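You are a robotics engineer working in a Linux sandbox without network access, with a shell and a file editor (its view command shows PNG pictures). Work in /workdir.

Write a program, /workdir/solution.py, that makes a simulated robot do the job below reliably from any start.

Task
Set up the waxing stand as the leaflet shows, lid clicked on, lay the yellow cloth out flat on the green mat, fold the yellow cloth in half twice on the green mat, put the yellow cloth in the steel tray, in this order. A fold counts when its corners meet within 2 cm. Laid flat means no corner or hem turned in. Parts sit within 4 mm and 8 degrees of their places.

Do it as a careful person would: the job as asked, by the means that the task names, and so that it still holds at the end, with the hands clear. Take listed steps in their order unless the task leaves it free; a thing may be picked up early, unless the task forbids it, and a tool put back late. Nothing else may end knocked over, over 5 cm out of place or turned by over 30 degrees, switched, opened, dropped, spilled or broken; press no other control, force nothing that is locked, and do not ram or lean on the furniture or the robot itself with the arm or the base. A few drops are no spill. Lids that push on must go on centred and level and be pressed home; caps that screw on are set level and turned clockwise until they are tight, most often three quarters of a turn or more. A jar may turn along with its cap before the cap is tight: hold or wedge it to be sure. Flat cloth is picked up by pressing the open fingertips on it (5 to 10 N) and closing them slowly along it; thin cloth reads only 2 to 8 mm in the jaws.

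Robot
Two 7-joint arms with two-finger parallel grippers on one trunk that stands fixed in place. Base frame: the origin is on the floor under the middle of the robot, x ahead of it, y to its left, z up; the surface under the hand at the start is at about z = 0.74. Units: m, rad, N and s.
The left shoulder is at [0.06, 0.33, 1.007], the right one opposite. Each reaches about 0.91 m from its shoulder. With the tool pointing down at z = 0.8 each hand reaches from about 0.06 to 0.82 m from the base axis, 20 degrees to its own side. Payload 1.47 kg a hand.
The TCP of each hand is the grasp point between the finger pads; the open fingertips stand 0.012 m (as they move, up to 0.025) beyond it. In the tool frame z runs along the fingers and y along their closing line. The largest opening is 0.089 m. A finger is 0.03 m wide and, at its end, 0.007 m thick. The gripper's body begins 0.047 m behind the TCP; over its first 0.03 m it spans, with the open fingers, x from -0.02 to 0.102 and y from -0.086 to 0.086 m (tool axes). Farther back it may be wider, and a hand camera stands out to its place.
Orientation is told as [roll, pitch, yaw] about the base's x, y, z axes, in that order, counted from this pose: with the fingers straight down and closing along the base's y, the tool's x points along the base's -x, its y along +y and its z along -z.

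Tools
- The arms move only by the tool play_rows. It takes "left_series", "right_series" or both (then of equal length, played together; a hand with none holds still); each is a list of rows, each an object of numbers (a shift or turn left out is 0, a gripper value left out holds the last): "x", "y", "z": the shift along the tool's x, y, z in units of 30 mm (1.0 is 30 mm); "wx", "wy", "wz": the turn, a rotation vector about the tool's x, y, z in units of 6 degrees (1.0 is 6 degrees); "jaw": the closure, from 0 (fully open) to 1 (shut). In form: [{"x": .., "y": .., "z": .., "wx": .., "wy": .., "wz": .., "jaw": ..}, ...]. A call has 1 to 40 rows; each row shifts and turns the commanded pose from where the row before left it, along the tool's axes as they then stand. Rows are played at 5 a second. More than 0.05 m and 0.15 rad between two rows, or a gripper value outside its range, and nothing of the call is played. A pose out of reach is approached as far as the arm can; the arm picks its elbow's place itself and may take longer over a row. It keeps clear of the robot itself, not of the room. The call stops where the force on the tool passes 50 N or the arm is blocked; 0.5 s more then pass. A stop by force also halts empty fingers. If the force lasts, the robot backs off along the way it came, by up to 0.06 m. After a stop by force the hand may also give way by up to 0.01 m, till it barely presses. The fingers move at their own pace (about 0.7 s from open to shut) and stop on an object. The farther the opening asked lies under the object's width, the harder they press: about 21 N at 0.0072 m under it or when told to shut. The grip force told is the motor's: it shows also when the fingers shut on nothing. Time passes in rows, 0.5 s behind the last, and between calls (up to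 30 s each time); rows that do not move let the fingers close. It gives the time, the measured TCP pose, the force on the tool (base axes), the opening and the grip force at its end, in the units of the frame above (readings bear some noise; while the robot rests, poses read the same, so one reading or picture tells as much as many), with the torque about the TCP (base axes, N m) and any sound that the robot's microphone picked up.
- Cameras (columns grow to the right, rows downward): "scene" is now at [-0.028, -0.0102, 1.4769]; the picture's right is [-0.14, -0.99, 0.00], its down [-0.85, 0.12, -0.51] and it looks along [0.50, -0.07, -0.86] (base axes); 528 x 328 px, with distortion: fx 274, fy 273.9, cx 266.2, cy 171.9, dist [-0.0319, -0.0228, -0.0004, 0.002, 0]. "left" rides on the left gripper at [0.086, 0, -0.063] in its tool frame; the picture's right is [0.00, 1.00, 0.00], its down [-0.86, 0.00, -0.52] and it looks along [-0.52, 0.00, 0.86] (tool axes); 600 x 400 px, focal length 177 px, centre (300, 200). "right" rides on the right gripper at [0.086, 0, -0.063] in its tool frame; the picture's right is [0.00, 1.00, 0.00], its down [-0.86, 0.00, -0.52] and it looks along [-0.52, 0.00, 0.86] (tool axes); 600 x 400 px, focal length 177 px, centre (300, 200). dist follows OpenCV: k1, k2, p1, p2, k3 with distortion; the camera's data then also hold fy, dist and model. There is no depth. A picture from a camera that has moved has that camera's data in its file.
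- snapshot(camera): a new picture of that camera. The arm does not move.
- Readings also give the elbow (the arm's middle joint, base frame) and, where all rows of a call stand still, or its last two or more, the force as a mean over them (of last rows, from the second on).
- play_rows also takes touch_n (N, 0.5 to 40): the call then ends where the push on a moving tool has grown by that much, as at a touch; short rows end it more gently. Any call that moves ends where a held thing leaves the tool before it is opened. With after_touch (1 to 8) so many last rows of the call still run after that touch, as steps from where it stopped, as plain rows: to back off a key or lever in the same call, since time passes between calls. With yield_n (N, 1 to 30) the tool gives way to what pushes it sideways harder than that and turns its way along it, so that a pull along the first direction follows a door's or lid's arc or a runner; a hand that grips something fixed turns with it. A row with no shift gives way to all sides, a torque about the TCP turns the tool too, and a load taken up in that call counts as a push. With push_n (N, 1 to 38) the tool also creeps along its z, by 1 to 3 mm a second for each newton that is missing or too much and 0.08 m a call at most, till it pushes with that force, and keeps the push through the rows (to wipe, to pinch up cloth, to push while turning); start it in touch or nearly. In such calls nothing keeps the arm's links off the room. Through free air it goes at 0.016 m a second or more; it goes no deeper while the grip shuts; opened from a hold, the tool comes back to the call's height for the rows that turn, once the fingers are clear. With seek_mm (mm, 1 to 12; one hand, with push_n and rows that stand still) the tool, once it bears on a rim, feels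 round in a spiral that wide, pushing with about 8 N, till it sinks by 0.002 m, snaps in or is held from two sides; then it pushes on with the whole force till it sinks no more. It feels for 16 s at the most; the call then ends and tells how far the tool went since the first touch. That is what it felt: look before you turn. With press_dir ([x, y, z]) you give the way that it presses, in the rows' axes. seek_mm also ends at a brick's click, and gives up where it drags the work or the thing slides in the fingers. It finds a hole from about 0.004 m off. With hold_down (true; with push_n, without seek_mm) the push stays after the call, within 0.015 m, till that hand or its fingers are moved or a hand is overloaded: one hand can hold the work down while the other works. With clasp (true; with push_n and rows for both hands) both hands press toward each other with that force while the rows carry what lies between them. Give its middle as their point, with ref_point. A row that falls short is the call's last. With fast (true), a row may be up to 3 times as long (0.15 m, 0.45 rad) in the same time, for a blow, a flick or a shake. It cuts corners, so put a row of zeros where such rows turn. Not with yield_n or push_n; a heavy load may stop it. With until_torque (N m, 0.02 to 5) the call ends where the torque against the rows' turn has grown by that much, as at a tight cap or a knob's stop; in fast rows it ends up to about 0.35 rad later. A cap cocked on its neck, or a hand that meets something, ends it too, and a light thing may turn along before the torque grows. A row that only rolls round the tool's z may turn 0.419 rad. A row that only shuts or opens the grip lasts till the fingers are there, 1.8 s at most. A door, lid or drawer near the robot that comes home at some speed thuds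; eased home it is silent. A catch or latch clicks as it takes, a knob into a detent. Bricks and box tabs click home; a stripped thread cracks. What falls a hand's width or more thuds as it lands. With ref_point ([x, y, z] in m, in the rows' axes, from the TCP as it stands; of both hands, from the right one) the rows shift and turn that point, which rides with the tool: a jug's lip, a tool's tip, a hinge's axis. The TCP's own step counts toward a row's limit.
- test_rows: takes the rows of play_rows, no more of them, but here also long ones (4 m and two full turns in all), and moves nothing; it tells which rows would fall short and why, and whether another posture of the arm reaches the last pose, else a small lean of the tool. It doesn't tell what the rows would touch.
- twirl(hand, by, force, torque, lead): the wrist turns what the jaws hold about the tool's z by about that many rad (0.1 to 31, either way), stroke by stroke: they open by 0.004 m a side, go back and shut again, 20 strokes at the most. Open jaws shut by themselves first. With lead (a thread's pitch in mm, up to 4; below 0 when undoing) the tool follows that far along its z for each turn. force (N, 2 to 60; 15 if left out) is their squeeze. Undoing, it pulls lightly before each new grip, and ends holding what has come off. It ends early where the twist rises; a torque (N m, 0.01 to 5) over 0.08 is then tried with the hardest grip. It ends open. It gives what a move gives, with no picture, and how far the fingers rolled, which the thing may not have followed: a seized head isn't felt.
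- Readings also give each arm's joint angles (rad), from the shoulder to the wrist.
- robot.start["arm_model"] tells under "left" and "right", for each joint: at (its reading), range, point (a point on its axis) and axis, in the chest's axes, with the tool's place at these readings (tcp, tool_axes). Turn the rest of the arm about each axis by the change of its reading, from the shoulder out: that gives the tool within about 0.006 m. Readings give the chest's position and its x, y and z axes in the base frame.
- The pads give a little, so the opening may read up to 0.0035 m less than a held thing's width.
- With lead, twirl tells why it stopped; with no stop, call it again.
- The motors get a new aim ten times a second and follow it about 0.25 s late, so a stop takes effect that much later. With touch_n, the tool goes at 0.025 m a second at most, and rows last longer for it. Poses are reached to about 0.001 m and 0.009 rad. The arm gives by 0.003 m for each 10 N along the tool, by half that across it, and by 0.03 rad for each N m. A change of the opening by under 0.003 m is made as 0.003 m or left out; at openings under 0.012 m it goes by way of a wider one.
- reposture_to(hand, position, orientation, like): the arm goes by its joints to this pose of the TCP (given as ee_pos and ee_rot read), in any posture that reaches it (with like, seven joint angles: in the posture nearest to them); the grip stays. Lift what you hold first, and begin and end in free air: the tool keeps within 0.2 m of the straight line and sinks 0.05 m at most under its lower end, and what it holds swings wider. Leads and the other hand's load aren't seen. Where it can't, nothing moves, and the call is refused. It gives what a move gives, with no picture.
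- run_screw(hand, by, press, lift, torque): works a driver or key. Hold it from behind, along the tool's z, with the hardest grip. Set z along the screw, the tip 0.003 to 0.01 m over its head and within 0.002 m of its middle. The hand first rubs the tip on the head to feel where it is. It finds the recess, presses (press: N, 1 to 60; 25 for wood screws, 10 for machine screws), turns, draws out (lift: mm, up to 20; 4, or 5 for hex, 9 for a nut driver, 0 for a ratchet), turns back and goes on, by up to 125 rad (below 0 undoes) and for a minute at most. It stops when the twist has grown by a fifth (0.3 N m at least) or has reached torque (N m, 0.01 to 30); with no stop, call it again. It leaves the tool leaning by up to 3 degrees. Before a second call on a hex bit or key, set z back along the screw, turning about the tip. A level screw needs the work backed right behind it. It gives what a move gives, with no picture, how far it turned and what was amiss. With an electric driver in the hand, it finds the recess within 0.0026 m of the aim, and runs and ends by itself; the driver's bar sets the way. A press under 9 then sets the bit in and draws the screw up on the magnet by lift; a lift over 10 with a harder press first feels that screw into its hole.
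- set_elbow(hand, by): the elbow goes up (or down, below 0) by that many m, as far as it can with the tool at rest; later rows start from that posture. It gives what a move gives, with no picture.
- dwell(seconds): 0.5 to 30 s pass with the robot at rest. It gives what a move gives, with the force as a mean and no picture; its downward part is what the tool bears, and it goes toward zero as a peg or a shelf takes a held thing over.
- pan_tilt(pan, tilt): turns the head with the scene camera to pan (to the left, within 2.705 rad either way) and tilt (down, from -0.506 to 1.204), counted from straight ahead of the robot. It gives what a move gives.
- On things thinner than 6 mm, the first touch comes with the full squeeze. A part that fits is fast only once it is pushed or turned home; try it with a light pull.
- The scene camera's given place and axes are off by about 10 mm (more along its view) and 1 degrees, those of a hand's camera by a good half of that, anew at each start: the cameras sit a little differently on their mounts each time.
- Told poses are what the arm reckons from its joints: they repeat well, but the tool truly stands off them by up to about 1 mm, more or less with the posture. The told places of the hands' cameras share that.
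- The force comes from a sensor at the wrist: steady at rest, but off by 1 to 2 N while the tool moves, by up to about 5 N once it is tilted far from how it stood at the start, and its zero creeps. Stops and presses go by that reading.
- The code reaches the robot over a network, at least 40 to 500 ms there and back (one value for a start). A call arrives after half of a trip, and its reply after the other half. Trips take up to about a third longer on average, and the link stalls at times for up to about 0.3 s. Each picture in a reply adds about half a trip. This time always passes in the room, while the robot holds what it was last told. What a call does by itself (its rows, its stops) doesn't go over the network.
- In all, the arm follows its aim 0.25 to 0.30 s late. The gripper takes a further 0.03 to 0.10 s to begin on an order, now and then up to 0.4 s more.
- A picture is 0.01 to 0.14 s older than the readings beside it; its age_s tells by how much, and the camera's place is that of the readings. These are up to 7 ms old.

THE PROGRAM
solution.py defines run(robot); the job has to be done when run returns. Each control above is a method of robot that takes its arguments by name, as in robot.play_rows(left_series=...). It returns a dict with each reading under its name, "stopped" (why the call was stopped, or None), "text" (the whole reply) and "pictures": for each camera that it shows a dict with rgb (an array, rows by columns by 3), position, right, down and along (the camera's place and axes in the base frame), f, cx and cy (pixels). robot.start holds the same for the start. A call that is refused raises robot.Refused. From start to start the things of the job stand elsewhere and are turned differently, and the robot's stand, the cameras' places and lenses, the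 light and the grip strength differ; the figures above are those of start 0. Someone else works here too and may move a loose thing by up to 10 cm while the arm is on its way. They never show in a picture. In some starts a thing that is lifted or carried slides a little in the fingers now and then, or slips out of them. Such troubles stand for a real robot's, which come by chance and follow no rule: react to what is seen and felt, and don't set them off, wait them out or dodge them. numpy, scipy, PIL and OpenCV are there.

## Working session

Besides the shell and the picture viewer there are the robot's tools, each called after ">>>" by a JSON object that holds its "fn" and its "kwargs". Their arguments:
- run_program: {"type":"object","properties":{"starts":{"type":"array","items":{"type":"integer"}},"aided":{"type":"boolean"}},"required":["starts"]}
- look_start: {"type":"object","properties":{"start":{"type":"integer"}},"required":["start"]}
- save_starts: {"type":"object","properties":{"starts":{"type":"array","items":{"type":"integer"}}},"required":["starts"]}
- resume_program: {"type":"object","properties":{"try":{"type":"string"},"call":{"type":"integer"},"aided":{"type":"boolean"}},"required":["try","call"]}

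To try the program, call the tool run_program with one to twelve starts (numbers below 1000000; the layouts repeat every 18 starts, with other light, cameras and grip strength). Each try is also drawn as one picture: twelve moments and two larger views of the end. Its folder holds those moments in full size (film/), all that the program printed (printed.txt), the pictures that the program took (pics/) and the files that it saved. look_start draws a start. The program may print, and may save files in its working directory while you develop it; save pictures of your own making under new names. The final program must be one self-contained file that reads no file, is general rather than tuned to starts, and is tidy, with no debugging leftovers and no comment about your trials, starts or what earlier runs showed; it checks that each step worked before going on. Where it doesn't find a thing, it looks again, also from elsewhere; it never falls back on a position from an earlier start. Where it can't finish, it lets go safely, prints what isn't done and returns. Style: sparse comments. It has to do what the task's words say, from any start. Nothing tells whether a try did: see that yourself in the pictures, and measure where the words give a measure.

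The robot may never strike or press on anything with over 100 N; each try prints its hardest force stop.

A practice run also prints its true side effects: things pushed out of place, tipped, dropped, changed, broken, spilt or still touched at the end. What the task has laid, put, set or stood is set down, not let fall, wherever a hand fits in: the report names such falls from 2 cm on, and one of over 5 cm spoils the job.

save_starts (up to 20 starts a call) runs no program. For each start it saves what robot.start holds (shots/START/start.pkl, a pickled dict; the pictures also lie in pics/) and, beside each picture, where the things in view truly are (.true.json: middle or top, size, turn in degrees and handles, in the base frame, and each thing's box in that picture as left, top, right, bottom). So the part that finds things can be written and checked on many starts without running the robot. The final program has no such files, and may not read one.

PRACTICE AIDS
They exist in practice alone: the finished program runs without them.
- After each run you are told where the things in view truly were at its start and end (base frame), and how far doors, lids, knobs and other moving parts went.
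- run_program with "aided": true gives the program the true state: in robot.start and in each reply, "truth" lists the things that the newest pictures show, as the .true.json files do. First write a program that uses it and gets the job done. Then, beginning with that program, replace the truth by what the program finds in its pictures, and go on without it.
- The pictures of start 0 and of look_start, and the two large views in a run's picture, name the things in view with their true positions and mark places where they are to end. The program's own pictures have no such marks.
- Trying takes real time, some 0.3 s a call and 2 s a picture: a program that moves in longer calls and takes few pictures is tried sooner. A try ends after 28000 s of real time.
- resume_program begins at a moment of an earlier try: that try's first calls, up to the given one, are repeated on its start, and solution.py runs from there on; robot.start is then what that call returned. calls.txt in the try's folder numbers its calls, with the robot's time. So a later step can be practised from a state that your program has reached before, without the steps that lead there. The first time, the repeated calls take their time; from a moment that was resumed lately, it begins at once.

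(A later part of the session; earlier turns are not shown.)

```bash
cd /workdir && ls dev && wc -l dev/*.py && cat mk.sh && cat dev/run_cloth.py
```

```text
base0.py
cal29.py
cam.py
cloth.py
cloth_v1.py
cloth_v2.py
cloth_v3.py
cloth_v4.py
cloth_v5.py
cloth_v6.py
cloth_v7.py
cloth_v8.py
cloth_v9.py
dbg.py
lay.py
log.py
motion.py
mounts.pkl
off.py
run_cloth.py
run_flat.py
run_pass.py
run_spread.py
run_stand.py
run_tail.py
run_var.py
run_x.py
site.py
stand.py
sum.py
t_cal.py
t_over.py
t_parts.py
t_tray.py
variant
vision.py
    77 dev/base0.py
    21 dev/cal29.py
     6 dev/cam.py
   736 dev/cloth.py
   452 dev/cloth_v1.py
   521 dev/cloth_v2.py
   548 dev/cloth_v3.py
   553 dev/cloth_v4.py
   637 dev/cloth_v5.py
   656 dev/cloth_v6.py
   686 dev/cloth_v7.py
   731 dev/cloth_v8.py
   709 dev/cloth_v9.py
   121 dev/dbg.py
    13 dev/lay.py
   104 dev/log.py
   224 dev/motion.py
    16 dev/off.py
    10 dev/run_cloth.py
    10 dev/run_flat.py
    74 dev/run_pass.py
    23 dev/run_spread.py
     7 dev/run_stand.py
    20 dev/run_tail.py
     6 dev/run_var.py
     8 dev/run_x.py
   180 dev/site.py
   314 dev/stand.py
    17 dev/sum.py
    38 dev/t_cal.py
    21 dev/t_over.py
    22 dev/t_parts.py
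    17 dev/t_tray.py
   232 dev/vision.py
  7810 total
#!/bin/bash
cd /workdir; cat dev/motion.py dev/vision.py dev/site.py dev/stand.py $(ls dev/cloth.py 2>/dev/null) dev/log.py > solution.py; cat >> solution.py
python3 -m py_compile solution.py
@guarded
def run(robot):
    b,site,c=calibrated(robot)
    c.rounds=2
    seen=c.lay_out(None)
    if seen.share<0.9: return
    seen,ok=c.fold_twice(seen)
    if seen.share<0.35:
        c.aside('left'); c.find_tray()
        c.attempt(c.stow,seen,0.031); c.look_at('right',c.tray,-3); stage('tray')
```

```bash
cd /workdir && sed -n 1,420p dev/cloth.py
```

```text
CLOTH = 0.314
LYING = MAT_TOP + 0.002
SHUT = fingertip(0)
FLAP = 0.032
YAWS = {h: side * np.pi / 2 for h, side in SIDE.items()}
CORNERS = np.array([[1, -1], [1, 1], [-1, 1], [-1, -1]])


class Slipped(Trouble):
    pass


def across(v):
    return np.array([-v[1], v[0]])


def swung(pose, lean):
    """The pose leaned further about the shut fingertips."""
    leaned = Pose(pose.p, pose.yaw, pose.lean + lean)
    return leaned.shifted(SHUT * (pose.R[:, 2] - leaned.R[:, 2]))


def hands_apart(poses, width=0.003):
    return clearance(poses['left'], width, hand_points(poses['right'], width))


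class Silhouette:
    """The largest yellow patch around a point, as seen from above."""

    def __init__(self, views, centre, half, z=LYING, cell=0.001, least=0.35):
        plan = self.plan = Plan(centre - half, centre + half, cell)
        total = weights = 0
        for view in views:
            laid = plan.of(view, view.tone('yellow'), z)
            weight = np.isfinite(laid) / np.linalg.norm(level(plan.xy, z) - view.position, axis=-1) ** 8
            total, weights = total + weight * np.nan_to_num(laid), weights + weight
        image = cv2.GaussianBlur((total / np.maximum(weights, 1e-9)).astype(np.float32), (0, 0), 1)
        labels, count = ndimage.label(ndimage.binary_opening(image > least, iterations=2))
        self.mask = ndimage.binary_fill_holes(labels == 1 + np.argmax(np.bincount(labels.ravel(), minlength=2)[1:]))
        self.share = self.mask.sum() * (cell / CLOTH) ** 2
        if self:
            self.mask |= ndimage.binary_dilation(self.mask, iterations=4, mask=image > least)
            edge = max(cv2.findContours(self.mask.astype(np.uint8), cv2.RETR_EXTERNAL, cv2.CHAIN_APPROX_NONE)[0], key=len)
            self.points, self.edge = plan.xy[self.mask], plan.xy[edge[:, 0, 1], edge[:, 0, 0]]
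            self.centre = self.points.mean(0)
            self.whole = not (ndimage.binary_dilation(self.mask, iterations=2) & (weights == 0)).any()

    def __bool__(self):
        return bool(self.share > 0.03)

    def thickest(self):
        depth = ndimage.distance_transform_edt(self.mask)
        return self.plan.xy[np.unravel_index(depth.argmax(), depth.shape)]

    def tip(self, way, within=0.05):
        """The point that lies farthest that way, and the direction from it into the cloth."""
        reach = self.edge @ unit(way)
        tip = self.edge[reach > reach.max() - 0.0015]
        tip = tip[np.linalg.norm(tip - tip[len(tip) // 2], axis=1) < 0.02].mean(0)
        return tip, unit(self.points[np.linalg.norm(self.points - tip, axis=1) < within].mean(0) - tip)

    def crossing(self, point, way, within=0.02):
        """Where the outline is met from the point, going that way."""
        beside = self.edge[np.abs((self.edge - point) @ across(way)) < within]
        reach = (beside - point) @ way
        return point + way * np.median(reach[reach > reach.max() - 0.03])

    def line(self, a, b, begin, end):
        """A straight fit to the outline beside that part of the way from a to b, as a point and a direction."""
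        way = unit(b - a)
        along, off = (self.edge - a) @ way, (self.edge - a) @ across(way)
        use = (along > begin) & (along < end) & (np.abs(off) < 0.035)
        if use.sum() < 10:
            return a, way
        slope, offset = np.polyfit(along[use], off[use], 1)
        return a + offset * across(way), unit(way + slope * across(way))

    def corner(self, way, end=0.055):
        """Where the hems beside the tip would meet, and their directions from there, the clockwise one first."""
        tip, inward = self.tip(way)
        (p, u), (q, v) = (self.line(tip, tip + turned(inward, turn), 0.012, end) for turn in (-np.pi / 4, np.pi / 4))
        meet = p + u * ((q - p) @ across(v)) / min(u @ across(v), -0.3)
        return meet if np.linalg.norm(meet - tip) < 0.02 else tip, np.array([u, v])

    def covers(self, points):
        index = np.rint((points - self.plan.xy[0, 0]) / self.plan.cell).astype(int)
        return self.mask[tuple(np.clip(index, 0, np.array(self.mask.shape) - 1).T)]

    def straight(self, corner, along, inward):
        """How far from the corner the outline keeps to that direction."""
        reach = np.arange(0.008, 0.15, 0.004)
        hem = corner + reach[:, None] * along
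        return reach[np.argmin(np.r_[self.covers(hem + 0.004 * inward) & ~self.covers(hem - 0.004 * inward), False][:len(reach)] & (reach < reach[-1]))]

    def corners(self, yaw=0.0, begin=0.02, end=0.08):
        """The four tips, anticlockwise from the far right, and where the hems beside them would meet."""
        tips = np.array([self.tip(turned(way, yaw))[0] for way in CORNERS])
        meets = []
        for i, tip in enumerate(tips):
            (p, u), (q, v) = (self.line(tip, tips[(i + k) % 4], begin, end) for k in (1, -1))
            meet = p + u * ((q - p) @ across(v)) / np.copysign(max(abs(u @ across(v)), 0.3), u @ across(v))
            meets.append(meet if np.linalg.norm(meet - tip) < 0.04 else tip)
        return tips, np.array(meets)


class Pinch:
    """The pads land on two points; the second stays where it is, unless they are to meet half way."""

    def __init__(self, outer, inner, yaw=None, centred=False, lean=0.0, step=0.0):
        self.way, self.width = unit(inner - outer), np.linalg.norm(inner - outer)
        self.middle, self.yaw, self.lean, self.step = (outer + inner) / 2, yaw, lean, step
        self.shift = 0 if centred else self.width / 2

    @staticmethod
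    def around(point, way, width, yaw=None):
        return Pinch(point - width / 2 * way, point + width / 2 * way, yaw, centred=True)

    @staticmethod
    def inside(point, inward, begin, end, yaw=None, centred=False, lean=0.0, step=0.0):
        return Pinch(point + begin * inward, point + end * inward, yaw, centred, lean, step)


class Cloth:
    """Handles the cloth with both hands."""

    def __init__(self, site):
        self.site, self.body = site, site.body
        self.tray, self.whereabouts, self.pinched, self.rounds = None, None, {}, 7
        self.end = 1 if site.mat[0] < 0.46 else -1
        self.centre = site.mat[:2] + [np.interp(site.mat[0], (0.42, 0.58), (0.015, -0.015)), -0.008]

    def spot(self, ahead, aside, z):
        return at(self.centre + [ahead, aside], z)

    def aside(self, hand):
        side = SIDE[hand]
        y = side * max(0.42, side * self.centre[1] + 0.42)
        self.site.travel(hand, Pose([0.36, y, 1.05], side * 1.6), floor=0.92)

    def look_at(self, hand, point, yaw):
        view = self.site.look_from(hand, at(point, MAT_TOP + 0.24), yaw, jaw=1, behind=0.05)
        return Silhouette([view], np.asarray(point[:2]), 0.2)

    def survey(self):
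        """Both hands look at their halves of the mat."""
        mat = self.site.mat
        self.bring({h: Pose(at(mat[:2] + [0.05 - 0.1 * mat[0], side * 0.16], 0.945), side * np.pi / 2, (0, -side * 0.18))
                    for h, side in SIDE.items()}, jaw=1)
        seen = Silhouette([self.site.look(h) for h in HANDS], mat[:2], 0.25)
        if seen:
            self.whereabouts = seen.centre
            tips, meets = seen.corners()
            log('survey', round(seen.share, 3), seen.whole, 'blunt', (np.linalg.norm(tips - meets, axis=1) * 1000).round(), 'sides', (np.linalg.norm(tips - np.roll(tips, -1, 0), axis=1) * 1000).round()); cloth_truth(); show(seen, *tips, *meets)
        return seen

    def bring(self, poses, jaw=None, floor=0.81):
        """Takes empty hands to their poses; together if the way is clear."""
        site, body = self.site, self.body
        if len(poses) == 2:
            routes = {h: [drawn_in(h, p.raised(max(p.p[2], floor))) for p in (body.aim[h], goal)] + [goal] for h, goal in poses.items()}
            tracks, cloud = body.steps(routes, 0.05), site.cloud()
            if all(hands_apart(dict(zip(tracks, pair)), 0.06) > 0.015 and
                   all(site.room(p, 0.06, cloud) > 0.008 and stretch(h, p) > 0.135 for h, p in zip(tracks, pair))
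                   for pair in zip(*tracks.values())) and body.follow(routes, jaw=jaw, rest=2):
                return [site.tuck(h) for h in poses]
        for hand in sorted(poses, key=lambda h: -site.room(poses[h], OPENING, site.other_hand(h))):
            if not site.travel(hand, poses[hand], floor, jaw.get(hand) if isinstance(jaw, dict) else jaw):
                site.travel(hand, poses[hand], floor + 0.05)

    @staticmethod
    def touching(hand, point, yaw, width, z, least=0.0):
        """The pose that has the fingertips' lowest edge at the point, leaning across the jaws if the reach needs it."""
        way = heading(yaw) * np.sign(np.cos(yaw - azimuth(hand, point)))
        if stretch(hand, Pose(at(point, z + SHUT), yaw)) < 0.17:
            way = -way
        for lean in np.arange(least, 0.7, 0.02):
            pose = Pose(at(point, z), yaw, lean * way)
            low = fingertip(width) * pose.R[:, 2] - 0.015 * at(way * np.cos(lean) * min(0.7, 8 * lean), np.sin(lean))
            pose = pose.shifted(-low)
            if 0.17 < stretch(hand, pose) and stretch(hand, pose.shifted(0.04 * UP)) < ARM_SPAN:
                break
        return pose

    def pinch_pose(self, hand, pinch, z, cloud):
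        options = []
        for turn in (-np.pi / 2, np.pi / 2):
            yaw = own_yaw(hand, pinch.middle, bearing(pinch.way) + turn)
            pose = self.touching(hand, pinch.middle, yaw, pinch.width, z, pinch.lean)
            pose = swung(pose, pinch.step / (pinch.width + 0.007) * pinch.way)
            wish = self.body.aim[hand].yaw if pinch.yaw is None else pinch.yaw
            cost = strain(hand, pose) + abs(yaw - wish) * (0.2 if pinch.yaw is None else 2)
            options.append((cost + 500 * max(0, 0.01 - self.site.room(pose, pinch.width, cloud)), turn, pose))
        return min(options)[2]

    def press(self, poses, jaws, push):
        """Sets the fingertips down on the cloth."""
        body = self.body
        self.bring({h: p.shifted(0.04 * UP) for h, p in poses.items()}, {h: jaws[h] for h in poses})
        if any(np.linalg.norm(body.aim[h].p[:2] - p.p[:2]) > 0.02 for h, p in poses.items()):
            raise Slipped('the hand does not get to the cloth')
        body.follow({h: [p] for h, p in poses.items()}, step=0.02, rest=1)
        self.bear(jaws, push)

    def bear(self, jaws, push):
        for _ in range(3):
            self.slide({h: self.body.aim[h] for h in jaws}, {h: [jaw] * 5 for h, jaw in jaws.items()}, push)
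            if all(self.body.force(h)[2] > push / 2 for h in jaws):
                break

    def slide(self, goals, jaws, push):
        """Moves the hands along the table and their jaws through the given closures, pressing all the while."""
        body, series = self.body, {}
        for hand, goal in goals.items():
            rows = body.rows_through([body.aim[hand].toward(goal, t) for t in np.linspace(0, 1, len(jaws[hand]) + 1)])
            series[hand + '_series'] = [dict(row, jaw=float(j)) for row, j in zip(rows + [{}] * 2, np.pad(jaws[hand], (0, 2), 'edge'))]
        way = {'press_dir': [float(v) for v in -body.aim[hand].R[2]]} if len(goals) == 1 else {}
        body.call('play_rows', **series, push_n=push, **way)
        body.aim.update({h: body.pose(h) for h in goals})

    def drag(self, shifts, jaws, push):
        self.slide({h: self.body.aim[h].shifted(at(shift, 0)) for h, shift in shifts.items()}, jaws, push)

    def imbalance(self, hand):
        """Where the load lies between the pads, from -1 to 1 along the tool's y."""
        body, R = self.body, self.body.aim[hand].R
        force, torque = body.force(hand) @ R, np.array(body.state[hand + '_torque']) @ R
        return float(np.clip((torque[0] + SHUT * force[1]) / min(force[2], -1) / (body.width(hand) / 2 + 0.0035), -1, 1))

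    def level_pads(self, jaws, push):
        """Rocks the hands till both pads bear: one that only hovers doesn't take the cloth along."""
        aim = self.body.aim
        for gain in (0.022, 0.018, 0.018, 0.015, 0.015):
            off = {h: self.imbalance(h) for h in jaws}
            log('  imbalance', np.array(list(off.values())).round(2), [self.body.force(h)[2] for h in jaws])
            if max(map(abs, off.values())) < 0.25:
                break
            self.slide({h: swung(aim[h], gain * o * abs(o) ** 0.5 * aim[h].R[:2, 1]) for h, o in off.items()},
                       {h: [j] * 2 for h, j in jaws.items()}, push)

    def rise(self, hands, by=0.04, **options):
        self.body.follow({h: [drawn_in(h, self.body.aim[h].shifted(by * UP))] for h in hands}, step=0.02, **options)

    def pinch(self, pinches, push=9, top=LYING, **options):
        """Pinches up the cloth and lifts it a little; tells whether each of the hands has it."""
        poses, cloud = {}, self.site.cloud()
        for hand, pinch in pinches.items():
            other = [self.site.other_hand(hand)] * (len(pinches) == 1) + [hand_points(p, pinch.width) for p in poses.values()]
            poses[hand] = self.pinch_pose(hand, pinch, top + 0.004, np.concatenate([cloud] + other))
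        if len(poses) == 2 and hands_apart(poses, pinch.width) < 0.008:
            log('too close')
            return False
        self.press(poses, {h: jaw_for(p.width) for h, p in pinches.items()}, push)
        return self.gather(pinches, push, **options)

    def close(self, pinches, push):
        jaws = {h: jaw_for(p.width) for h, p in pinches.items()}
        if not any(p.step for p in pinches.values()):
            self.level_pads(jaws, push)
        self.drag({h: p.shift * p.way for h, p in pinches.items()}, {h: np.linspace(j, 1, 9)[1:] for h, j in jaws.items()}, push)
        self.pinched.update({h: self.body.aim[h] for h in pinches})
        log('pinched', [(self.body.aim[h].p, self.body.aim[h].lean.round(2), self.body.width(h)) for h in pinches])
        for _ in range(2):
            self.rise(pinches, 0.012, jaw=1, rest=2)
            if all(self.body.width(h) < 0.004 for h in pinches):
                break
        log('lifted', [self.body.width(h) for h in pinches]); cloth_truth()

    def close_again(self, pinches, push):
        """Lets the pinched ridge stand and gathers more cloth into it."""
        body, jaws = self.body, {h: jaw_for(p.width) for h, p in pinches.items()}
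        goals = {h: self.pinched[h].shifted(at(p.middle - self.fingertips(h), 0.004)) for h, p in pinches.items()}
        body.follow({h: [body.aim[h]] * 2 + [p.raised(body.aim[h].p[2]), p] for h, p in goals.items()}, jaw=jaws, step=0.01)
        self.bear(jaws, push)
        self.close(pinches, push)

    def fingertips(self, hand):
        pose = self.pinched[hand]
        return (pose.p + SHUT * pose.R[:, 2])[:2]

    def gather(self, pinches, push, firm=0.0014, wider=0.044):
        """Closes the pads along the cloth; a hand that has too little of it gathers more at the same place."""
        self.close(pinches, push)
        for _ in range(2):
            weak = {h: Pinch.around(self.fingertips(h), p.way, wider) for h, p in pinches.items() if self.body.width(h) < firm}
            if weak:
                self.close_again(weak, push)
            firm = min(firm, 0.0014)
        return self.holding(*pinches)

    def holding(self, *hands):
        return all(self.body.width(h) > 0.001 for h in hands)

    def carry(self, routes, step=0.03, **options):
        body = self.body
        for leg in zip(*routes.values()):
            for _ in range(3):
                arrived = body.follow({h: [p] for h, p in zip(routes, leg)}, step=step, **options)
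                if not self.holding(*routes):
                    raise Slipped('the cloth slipped out of the fingers')
                for hand in routes:
                    self.site.tuck(hand)
                if arrived:
                    break

    @staticmethod
    def held(hand, point, yaw):
        return reaching(hand, point, yaw, most=1.2)

    def let_go(self, *hands, away=(0, 0)):
        self.body.grip(hands, [jaw_for(0.06)] * 3)
        self.body.follow({h: [drawn_in(h, self.body.aim[h].shifted(at(away, z))) for z in (0.03, 0.09)] for h in hands}, step=0.02)

    def find(self):
        """Looks for the cloth with the head; gives a point on it."""
        site = self.site
        site.park(*HANDS)
        for pan, tilt in ((-0.35, 0.95), (0, 1.0), (-0.7, 0.9), (0.4, 0.9)):
            self.body.call('pan_tilt', pan=pan, tilt=tilt)
            seen = Silhouette([site.look('scene')], site.mat[:2] + [0, -0.1], 0.55, TABLE + 0.025, 0.004, 0.5)
            if seen.share > 0.06:
                return seen.thickest()
        raise Trouble('the yellow cloth is not to be seen')

    def view_heap(self):
        """Finds the cloth, and at first the tray that it lies in."""
        site, point = self.site, self.find() if self.whereabouts is None else self.whereabouts
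        for attempt in range(4):
            view = site.look_from('right', at(point, 1.08 + 0.03 * attempt), jaw=1, behind=0.06)
            for place in TRAY.search([view], point - 0.12, point + 0.12) if self.tray is None else []:
                self.tray = place
            seen = Silhouette([view], point, 0.27, TABLE + 0.015, least=0.45)
            if seen and seen.whole and self.tray is not None:
                break
            point = seen.centre if seen else self.find()
        if not seen:
            raise Trouble('the yellow cloth is not to be seen')
        return seen

    def over_rim(self, point):
        """How far the point lies outside the tray's rim, and the way along the rim there."""
        local = turned(point - self.tray[:2], -self.tray[2])
        return np.abs(local).max() - 0.109, heading(self.tray[2] + np.pi / 2 * (abs(local[0]) > abs(local[1])))

    def take_tip(self, favoured=(0, 0)):
        """Takes the cloth with the right hand by the tip that sticks out most; gives the way from there into it."""
        def merit(tip):
            reach = np.linalg.norm(tip - SHOULDER['right'][:2])
            return np.linalg.norm(tip - middle) + tip @ favoured - 3 * max(0, reach - 0.74, 0.3 - reach)

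        for attempt in range(5):
            seen = self.view_heap()
            middle = self.tray[:2] if self.over_rim(seen.centre)[0] < 0 else seen.centre
            tip, inward = max((seen.tip(heading(a), 0.06) for a in np.arange(0, 6.2, np.pi / 12)), key=lambda t: merit(t[0]))
            place = tip + (0.038 + 0.01 * attempt) * inward
            outside, along = self.over_rim(place)
            if abs(outside) > 0.04:
                place, along = place + 0.005 * inward, turned(inward, np.pi / 4)
            log('heap', self.tray, tip, inward, place, outside, seen.whole); show(seen, tip, place)
            yaw = -1.45 * np.pi - wrap(np.pi / 2 - bearing(inward))
            if self.pinch({'right': Pinch.around(place, along, 0.044, yaw)}, top=TABLE + 0.03, firm=0.0018):
                return inward
            self.let_go('right')
        raise Trouble('the cloth could not be picked up')

    def trail(self, yaw):
        """Lets the cloth hang from the right hand and draws it out over the mat to the right; gives where its tail will be."""
        here, ahead = self.body.aim['right'], np.interp(self.centre[0], (0.4, 0.65), (0.04, -0.1))
        start, end = self.spot(ahead, 0.13, 1.19), self.spot(ahead, -0.35, 0.84)
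        over = at((here.p + start) / 2 if here.p[1] > self.centre[1] - 0.2 or here.p[2] > 0.82 else here.p, start[2])
        yaw = np.clip(wrap(yaw + np.pi) - np.pi, azimuth('right', start) - 5.9, azimuth('right', end) - 0.25)
        log('trail', round(here.yaw, 2), round(yaw, 2))
        self.carry({'right': [self.held('right', over, here.yaw), self.held('right', start, yaw)]}, step=0.04)
        self.body.call('dwell', seconds=4)
        self.carry({'right': [self.held('right', p, yaw) for p in np.linspace(start - 0.06 * UP, end, 4)]}, step=0.04)
        log('trailed'); cloth_truth()
        self.whereabouts = end[:2] + [0, 0.18]
        return end[:2] + [0.02, 0.31]

    def corner_pinch(self, hand, seen, way, end, flap, turn=0.0, least=0.0):
        """A pinch on the side hem by a corner, its ridge along the hem between the hands; None unless the corner lies open."""
        if not seen:
            return None
        corner, hems = seen.corner(way)
        along, inward = hems[::SIDE[hand] * end]
        lengths = seen.straight(corner, along, inward), seen.straight(corner, inward, along)
        clean = abs(along @ inward) < (0.22 if least else 0.35) and lengths[0] > 1.5 * least and lengths[1] > least
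        log('tip', corner, along, inward, clean, [round(1000 * v) for v in lengths]); show(seen, corner)
        point = corner + flap * along + 0.013 * inward
        if clean and np.linalg.norm(point - SHOULDER[hand][:2]) < 0.77:
            return Pinch.around(point, along, 0.039, YAWS[hand] + turn)
        return None

    def pair(self, ahead, z, gap, yaws):
        return {h: [self.held(h, self.spot(ahead, side * gap / 2, z), yaws[h])] for h, side in SIDE.items()}

    def tension(self):
        return (self.body.force('right') - self.body.force('left'))[1] / 2

    def hang(self, ahead, depth, apart, yaws):
        """Lifts the cloth till it hangs taut between the hands; gives their height and distance."""
        body, top = self.body, MAT_TOP + SHUT + depth + 0.015
        here = {h: body.aim[h] for h in HANDS}
        gap = np.clip(np.linalg.norm(here['left'].p - here['right'].p) - 0.015, 0.265, apart)
        there = self.pair(ahead, top, gap, yaws)
        for turn in (0.5, 1, 0):
            half = {h: self.held(h, (here[h].p + there[h][0].p) / 2 + 0.03 * UP, here[h].toward(there[h][0], turn).yaw) for h in HANDS}
            room = min(hands_apart(dict(zip(HANDS, pair))) for pair in zip(*body.steps({h: [half[h]] + there[h] for h in HANDS}, 0.05).values()))
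            if room > 0.004:
                break
        else:
            raise Slipped('the hands are in the way of each other')
        self.carry({h: [half[h]] + there[h] for h in HANDS}, rest=2)
        slack, trace = self.tension(), []
        while gap < apart - 0.001:
            gap = min(apart, gap + 0.009)
            self.carry(self.pair(ahead, top, gap, yaws), rest=2)
            trace.append(round(self.tension() - slack, 1))
            if self.tension() > slack + 1.2:
```

```bash
cd /workdir && sed -n 420,736p dev/cloth.py
```

```text
            if self.tension() > slack + 1.2:
                gap -= 0.006
                break
        log('hanging', round(gap, 3), 'room', round(room, 3), round(slack, 1), trace); cloth_truth()
        return top, gap

    def lay(self, begin, end, depth, apart, yaws, roll=0.0):
        begin, end = np.clip([begin, end], 0.23 - self.centre[0], [0.88, 0.9] - self.centre[0])
        top, gap = self.hang(begin, depth, apart, yaws)
        if roll:
            rolled = self.pair(begin + 0.12 * roll, top, gap, yaws)
            self.carry({h: [drawn_in(h, swung(p, [roll, 0]))] for h, (p,) in rolled.items()}, rest=4); cloth_truth('rolled')
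            self.carry(self.pair(begin, top, gap, yaws))
        for share in (0, 0.5, 1):
            self.carry(self.pair(begin + share * (end - begin), top - 0.025 + share * (0.85 - top), gap, yaws))
        log('laid'); cloth_truth()
        return gap

    def open_up(self, regrip):
        """From any state to lying roughly open: one corner trails, the next two hang from the diagonal."""
        end, turn = self.end, self.end * np.pi / 4
        self.aside('left')
        inward = self.take_tip()
        if regrip:
            self.trail(self.body.aim['right'].yaw)
            self.let_go('right', away=(0, -0.04))
            inward = self.take_tip((0, 1))
        face_up = self.body.aim['right'].yaw + np.pi / 2 - bearing(inward)
        for twist, last in ((1.3, False), (0.9, False), (1.6, True)):
            seen = self.look_at('left', self.trail(face_up + twist), np.pi / 2)
            pinch = self.corner_pinch('left', seen, [0, 1], end, 0.047, turn, 0.05)
            if seen and last and not pinch:
                tip, inward = seen.tip([0, 1])
                pinch = Pinch.around(tip + 0.04 * inward, turned(inward, -turn), 0.04, np.pi / 2 + turn)
            if pinch and self.pinch({'left': pinch}):
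                break
            self.aside('left')
        else:
            return False
        yaws = {'left': np.pi / 2 + turn, 'right': self.body.aim['right'].yaw}
        self.lay(0.19 * end, -0.11 * end, 0.26, 0.36, yaws, 0.8 * (end < 0))
        self.let_go('right', away=(-0.01 * end, -0.07))
        seen = self.look_at('right', self.spot(0.07 * end, -0.02, 0), turn - np.pi / 2); cloth_truth('kite')
        pinch = self.corner_pinch('right', seen, [end, -0.3], end, 0.047, turn, 0.04)
        return bool(pinch) and self.pinch({'right': pinch}) and self.lay_back()

    def lay_back(self):
        """Lays the hanging cloth down so that its free hem, which comes out clean, lies ready to be taken."""
        end = self.end
        gap = self.lay(0.21 * end, -0.09 * end, CLOTH - 0.04, CLOTH - 0.03, YAWS)
        self.carry(self.pair(-0.14 * end, 0.785, gap, YAWS))
        self.let_go(*HANDS, away=(-0.01 * end, 0))
        return True

    def take_hem(self, seen, end):
        pinches = {h: self.corner_pinch(h, seen, [end, side], end, FLAP) for h, side in SIDE.items()}
        return (all(pinches.values()) and seen.share > 0.6 and
                abs(np.linalg.norm(pinches['left'].middle - pinches['right'].middle) - CLOTH + 0.026) < 0.03 and self.pinch(pinches))

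    def turn_round(self, seen):
        return self.take_hem(seen, -self.end) and self.lay_back()

    def spread(self, seen, lean=0.9):
        """Lays the cloth down from the corners of a clean hem, the flap beyond the pinches pointing outward."""
        if not self.take_hem(seen, self.end):
            return False
        outward = np.array([self.end, 0])
        stop = self.end * (CLOTH / 2 - FLAP - 0.03)
        gap = self.lay(-0.2 * self.end, stop - 0.04 * self.end, CLOTH - FLAP - 0.004, CLOTH - 0.02, YAWS)
        low = {h: self.touching(h, self.spot(stop, side * gap / 2, 0)[:2], YAWS[h], 0, LYING + 0.003) for h, side in SIDE.items()}
        for on, above, tilt in ((0.008, 0.036, lean), (-0.004, 0.014, lean), (-0.004, 0, 0)):
            self.carry({h: [drawn_in(h, swung(p, tilt * outward).shifted(at(on * outward, above)))] for h, p in low.items()}, step=0.01)
        refresh('left'); cloth_truth('landed')
        jaw = self.unpinch(outward, 0.05)
        self.drag({h: 0.016 * outward + [0, side * 0.004] for h, side in SIDE.items()}, {h: [jaw] * 4 for h in HANDS}, 7)
        self.rise(HANDS)
        return True

    def unpinch(self, outward=np.zeros(2), width=0.068, push=7):
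        """Opens the pads along the cloth, so that they draw the ridges flat; only the outward ones move, if there are such."""
        self.bear({h: 1 for h in HANDS}, push)
        for begin, opening in ((0, 0.02), (0.02, width)):
            jaws = np.linspace(jaw_for(max(begin, 0.012)), jaw_for(opening), 8 if begin else 5)
            self.drag({h: outward * (opening - begin) / 2 for h in HANDS}, {h: jaws for h in HANDS}, push)
            if not begin:
                self.level_pads({h: jaws[-1] for h in HANDS}, push)
        return jaws[-1]

    def iron(self, point, outward, by, push=8, width=0.044):
        """Draws out a ridge behind the hem at that point, between the pads of one hand."""
        pinch, cloud = Pinch.inside(point, -outward, 0.008, 0.008 + width), self.site.cloud()
        hand = min(HANDS, key=lambda h: abs(np.linalg.norm(point - SHOULDER[h][:2]) - 0.48))
        pose = self.pinch_pose(hand, pinch, LYING + 0.004, cloud)
        if clearance(pose.shifted(0.04 * UP), OPENING, self.site.other_hand(hand)) < 0.03:
            self.aside(HANDS[hand == 'left'])
        self.press({hand: pose}, {hand: jaw_for(width)}, push)
        self.level_pads({hand: jaw_for(width)}, push)
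        self.drag({hand: outward * by / 2}, {hand: np.linspace(jaw_for(width), jaw_for(width + by), 7)[1:]}, push)
        self.rise([hand])

    def shortfall(self, seen, first):
        """Three points on the hem after that corner, by how much the cloth is too short there, and the way outward."""
        a, b = seen.corners()[1][[first, (first + 1) % 4]]
        outward = -across(unit(b - a))
        points = [seen.crossing(p, outward, 0.01) for p in np.linspace(a + 0.06 * (b - a), b + 0.06 * (a - b), 3)]
        return points, np.array([CLOTH - (p - seen.crossing(p, -outward, 0.01)) @ outward for p in points]), outward

    def smooth(self, seen):
        """Draws out the hem that was held wherever the cloth falls short of its length."""
        tried = np.zeros(3)
        while seen.share > 0.9 and tried.sum() < 4:
            points, short, outward = self.shortfall(seen, 1 - self.end)
            due = short - 0.008 * tried
            worst = due.argmax()
            log('short', (short * 1000).round(), worst)
            if due[worst] < 0.006 or short.max() > 0.04:
                break
            self.iron(points[worst], outward, np.clip(short[worst] + 0.01, 0.016, 0.036))
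            tried[worst] += 1
            seen = self.survey(); stage('iron')
        return seen

    def surplus(self, hand, way, outward):
        """By how much the hem is longer from the pinch on that way than the other way."""
        view, point, lengths = self.site.look(hand), self.fingertips(hand), []
        for sign in (1, -1):
            seen = Silhouette([view], point + sign * 0.115 * way - 0.02 * outward, 0.08)
            lengths.append(np.linalg.norm(seen.tip(outward + sign * way)[0] - point) if seen else np.nan)
        log('  lengths', hand, (np.array(lengths) * 1000).round()); cloth_truth()
        return lengths[0] - lengths[1]

    def parted_evenly(self, way):
        """Whether the pinches have the cloth by its middle; if not, they are undone."""
        outward = unit(self.fingertips('left') - self.fingertips('right'))
        if not any(abs(self.surplus(h, way, side * outward)) > 0.017 for h, side in SIDE.items()):
            return True
        self.body.follow({h: [self.pinched[h].shifted(0.003 * UP)] for h in HANDS}, step=0.01)
        self.unpinch()
        self.rise(HANDS)
        return False

    def fold(self, way, end, kind=0):
        """Lifts the cloth by the line between the hands and lays both halves down together, going that way."""
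        body, poses = self.body, self.pinched
        middle = np.mean([self.fingertips(h) for h in HANDS], 0)

        def to(*points, lean=0, **options):
            self.carry({h: [self.leaning(h, swung(p, -lean * way).shifted(at(xy - middle, z))) for xy, z in points] for h, p in poses.items()}, step=0.02, **options)

        top = CLOTH / 2 + 0.011
        to((middle, top))
        to((end - 0.19 * way, top), rest=3); refresh('right'); cloth_truth('hang')
        to((end - 0.16 * way, top - 0.035))
        to((end, 0.005 + 0.004 * (kind > 0)), lean=0.5 * (kind == 3)); refresh('right'); stage('down')
        body.grip(HANDS, [jaw_for(0.02)]); refresh('right'); stage('opened')
        path = [((0.04, 0), (0.04, 0.05)), ((0, 0.005), (0.04, 0.007), (0.04, 0.05)), ((0.005, 0.05),), ((0.015, 0.008), (0.04, 0.05))][kind]
        body.follow({h: [self.leaning(h, body.aim[h].shifted(at(s * way, z))) for s, z in path] for h in HANDS}, step=0.012)

    @staticmethod
    def leaning(hand, pose):
        way = pose.R[:2, 0] * np.sign(pose.R[:2, 0] @ heading(azimuth(hand, pose.p)))
        for lean in np.arange(0, 0.6, 0.02):
            if stretch(hand, swung(pose, lean * way)) < ARM_SPAN:
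                break
        return swung(pose, lean * way)

    def fold_once(self, seen, width=0.035):
        """Takes the side hems by their middles; what the cloth lacks in length is mostly in the hem that was held."""
        meets, middles = seen.corners()[1], {}
        for hand, (far, near) in (('left', meets[[1, 2]]), ('right', meets[[0, 3]])):
            middles[hand] = (far + near) / 2 + 0.3 * self.end * (CLOTH * unit(far - near) - (far - near))
        left = unit(middles['left'] - middles['right'])
        ahead = -across(left)
        pinches = {h: Pinch.around(seen.crossing(middles[h], side * left) - side * 0.014 * left, ahead, width, side * np.pi / 2)
                   for h, side in SIDE.items()}
        if not (self.pinch(pinches) and self.parted_evenly(ahead)):
            return False
        self.fold(ahead, self.centre + [np.interp(self.centre[0], (0.42, 0.55), (0.12, 0.02)), 0])
        return True

    @staticmethod
    def on_edge(hand, point, inward, lean, width, z=LYING):
        """The pose that has the fingertips' outer edge over the point; with a lean, that edge is the lowest."""
        middle = at(point + 0.015 * np.cos(lean) * inward, z + 0.015 * abs(np.sin(lean)))
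        pose = Pose(middle, own_yaw(hand, point, bearing(inward)), lean * inward)
        return pose.shifted(-fingertip(width) * pose.R[:, 2])

    def fold_again(self, seen, width=0.035, back=0.01):
        """Pads take only the layer they bear on: they push the upper hem back and then rock onto the lower one."""
        body, jaws = self.body, {h: jaw_for(width) for h in HANDS}
        meets = seen.corners(begin=0.015, end=0.07)[1]
        hem, fold = (meets[2] + meets[3]) / 2, (meets[0] + meets[1]) / 2
        left = unit(meets[1] + meets[2] - meets[0] - meets[3])
        ahead = -across(left)
        hem, fold = seen.crossing(hem, -ahead), seen.crossing(fold, ahead)
        near, far = HANDS if fold[1] < 0 and fold[0] > 0.6 or fold[1] < -0.15 else HANDS[::-1]
        poses = {near: self.on_edge(near, hem - 0.003 * ahead, ahead, -0.05, width, LYING + 0.004)}
        for lean in np.arange(0.1, -0.5, -0.02):
            poses[far] = self.on_edge(far, fold + np.interp(lean, (-0.1, 0.1), (0.015, -0.004)) * ahead, -ahead, lean, width, LYING + 0.005)
            if stretch(far, poses[far].shifted(0.04 * UP)) < ARM_SPAN:
                break
        log('fold 2', hem, fold, near, lean, hands_apart(poses, width))
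        for hand in (near, far):
            self.press({hand: poses[hand]}, {hand: jaws[hand]}, 6)
            self.level_pads({hand: jaws[hand]}, 6)
            for by, leans in ((back, (-0.05, -0.05)), (0, (-0.05, 0.15)), (0, (0.15, 0.4))) * (hand == near):
                a, b = (self.on_edge(near, hem + k * by * ahead, ahead, lean, width) for k, lean in enumerate(leans))
                here = body.aim[near]
                self.slide({near: Pose(here.p + b.p - a.p, here.yaw, here.lean + b.lean - a.lean)}, {near: [jaws[near]] * 5}, 6)
        refresh(near); stage('rocked')
        self.bear(jaws, 6)
        pinches = {h: Pinch.around(p, left, width) for h, p in ((near, hem), (far, fold))}
        if not (self.gather(pinches, 7) and self.parted_evenly(left)):
            return False
        self.fold(-left, (hem + fold) / 2 - 0.08 * left, 1 + START[0] % 3)
        return True

    def find_tray(self):
        site, near = self.site, self.tray[:2]
        for height, within in ((1.06, 0.13), (1.14, 0.25)):
            view = site.look_from('right', at(near, height), jaw=1, behind=0.06)
            for self.tray in TRAY.search([view], near - within, near + within):
                log('tray', self.tray, TRAY.last, [(t['centre'], t['yaw']) for t in true('steel tray')])
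                return
        raise Trouble('the steel tray is not to be seen')

    def stow(self, seen, deep):
        """Takes the folded cloth across the middle of its last fold and draws it over the rim into the tray."""
        body, hand = self.body, 'right'
        meets = seen.corners(begin=0.015, end=0.07)[1]
        fold, hem = (meets[0] + meets[3]) / 2, (meets[1] + meets[2]) / 2
        inward = unit(hem - fold)
        fold = seen.crossing(fold, -inward)
        log('stow', fold, hem)
        if not self.pinch({hand: Pinch.inside(fold, inward, -0.012, deep, -np.pi, step=0.004)}, push=7, top=LYING + 0.004, firm=0):
            return False
        refresh(hand); cloth_truth('held')
        turn = wrap(self.tray[2] - bearing(inward), np.pi / 2)
        way, yaw = -turned(inward, turn), body.aim[hand].yaw + turn
        end = self.tray[:2] + (CLOTH / 4 - 0.018) * way
        path = ((-0.22, 0.05), (-0.14, 0.055), (-0.02, 0.045), (0, 0.012))
        lean = 0.45 * (START[0] % 2)
        for s, z in path:
            self.carry({hand: [swung(self.held(hand, at(end + s * way, MAT_TOP + SHUT + z), yaw), -lean * way * (s > -0.1))]}, step=0.015)
            refresh(hand); stage('drawn')
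        body.grip([hand], [jaw_for(0.02)])
        body.go(hand, body.aim[hand].shifted(at((0.005 + 0.05 * lean) * way, 0.06)), step=0.012)
        return True

    def put_down(self):
        """Lays whatever the hands still hold onto the mat."""
        body = self.body
        hands = [h for h in HANDS if self.holding(h) and body.width(h) < 0.015]
        if all(body.aim[h].p[2] < 0.82 for h in hands):
            return self.let_go(*HANDS)
        for hand in HANDS:
            if hand not in hands:
                self.aside(hand)
        if hands:
            middle = np.mean([body.aim[h].p for h in hands], 0)
            body.follow({h: [self.held(h, body.aim[h].p - middle + self.spot(0.05, 0, z), body.aim[h].yaw) for z in (max(middle[2], 0.9), 0.8)]
                         for h in hands}, step=0.03)
            self.let_go(*hands)

    @staticmethod
    def outline(seen, **options):
        """The sides' lengths, from the far one anticlockwise, and how blunt each tip is."""
        tips, meets = seen.corners(**options)
        return np.linalg.norm(meets - np.roll(meets, -1, 0), axis=1), np.linalg.norm(tips - meets, axis=1)

    def is_flat(self, seen):
        short = [self.shortfall(seen, first)[1] for first in (0, 1)]
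        log('flat?', round(seen.share, 3), (self.outline(seen)[1] * 1000).round(), (np.array(short) * 1000).round())
        return seen.share > 0.955 and self.outline(seen)[1].max() < 0.0105 and np.max(short) < 0.013

    def is_folded(self, seen, width):
        """Halves that miss each other make the outline larger, by half of what they miss by."""
        sides = self.outline(seen, begin=0.015, end=0.07)[0]
        log('sides', (sides * 1000).round())
        return np.all(np.abs(sides - [width, CLOTH / 2] * 2) < 0.02)

    def attempt(self, step, *args):
        try:
            if step(*args):
                return True
            log('STAGE missed', step.__name__)
        except Slipped as e:
            log('STAGE slipped', step.__name__, e)
        self.put_down()
        return False

    def lay_out(self, seen):
        """Opens the cloth up till it lies flat."""
        for count in range(self.rounds):
            if not (seen and count % 3 and self.attempt(self.turn_round, seen)):
                self.attempt(self.open_up, bool(seen) and seen.share < 0.7 and count % 2 == 0)
            seen = self.survey(); stage('rough')
            if self.attempt(self.spread, seen):
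                seen = self.survey(); stage('spread')
                seen = self.smooth(seen)
                if seen and self.is_flat(seen):
                    return seen
            else:
                seen = self.survey()
        return seen

    def fold_twice(self, seen):
        """Gives the outline that is left, and whether it is that of the cloth folded twice."""
        for step, before, after in ((self.fold_once, 0.88, CLOTH), (self.fold_again, 0.44, CLOTH / 2)):
            for _ in range(3):
                done = self.attempt(step, seen)
                seen = self.survey(); stage('fold1' if after == CLOTH else 'fold2')
                if done or seen.share < before:
                    break
            if not (seen and self.is_folded(seen, after)):
                return seen, False
        return seen, True
```

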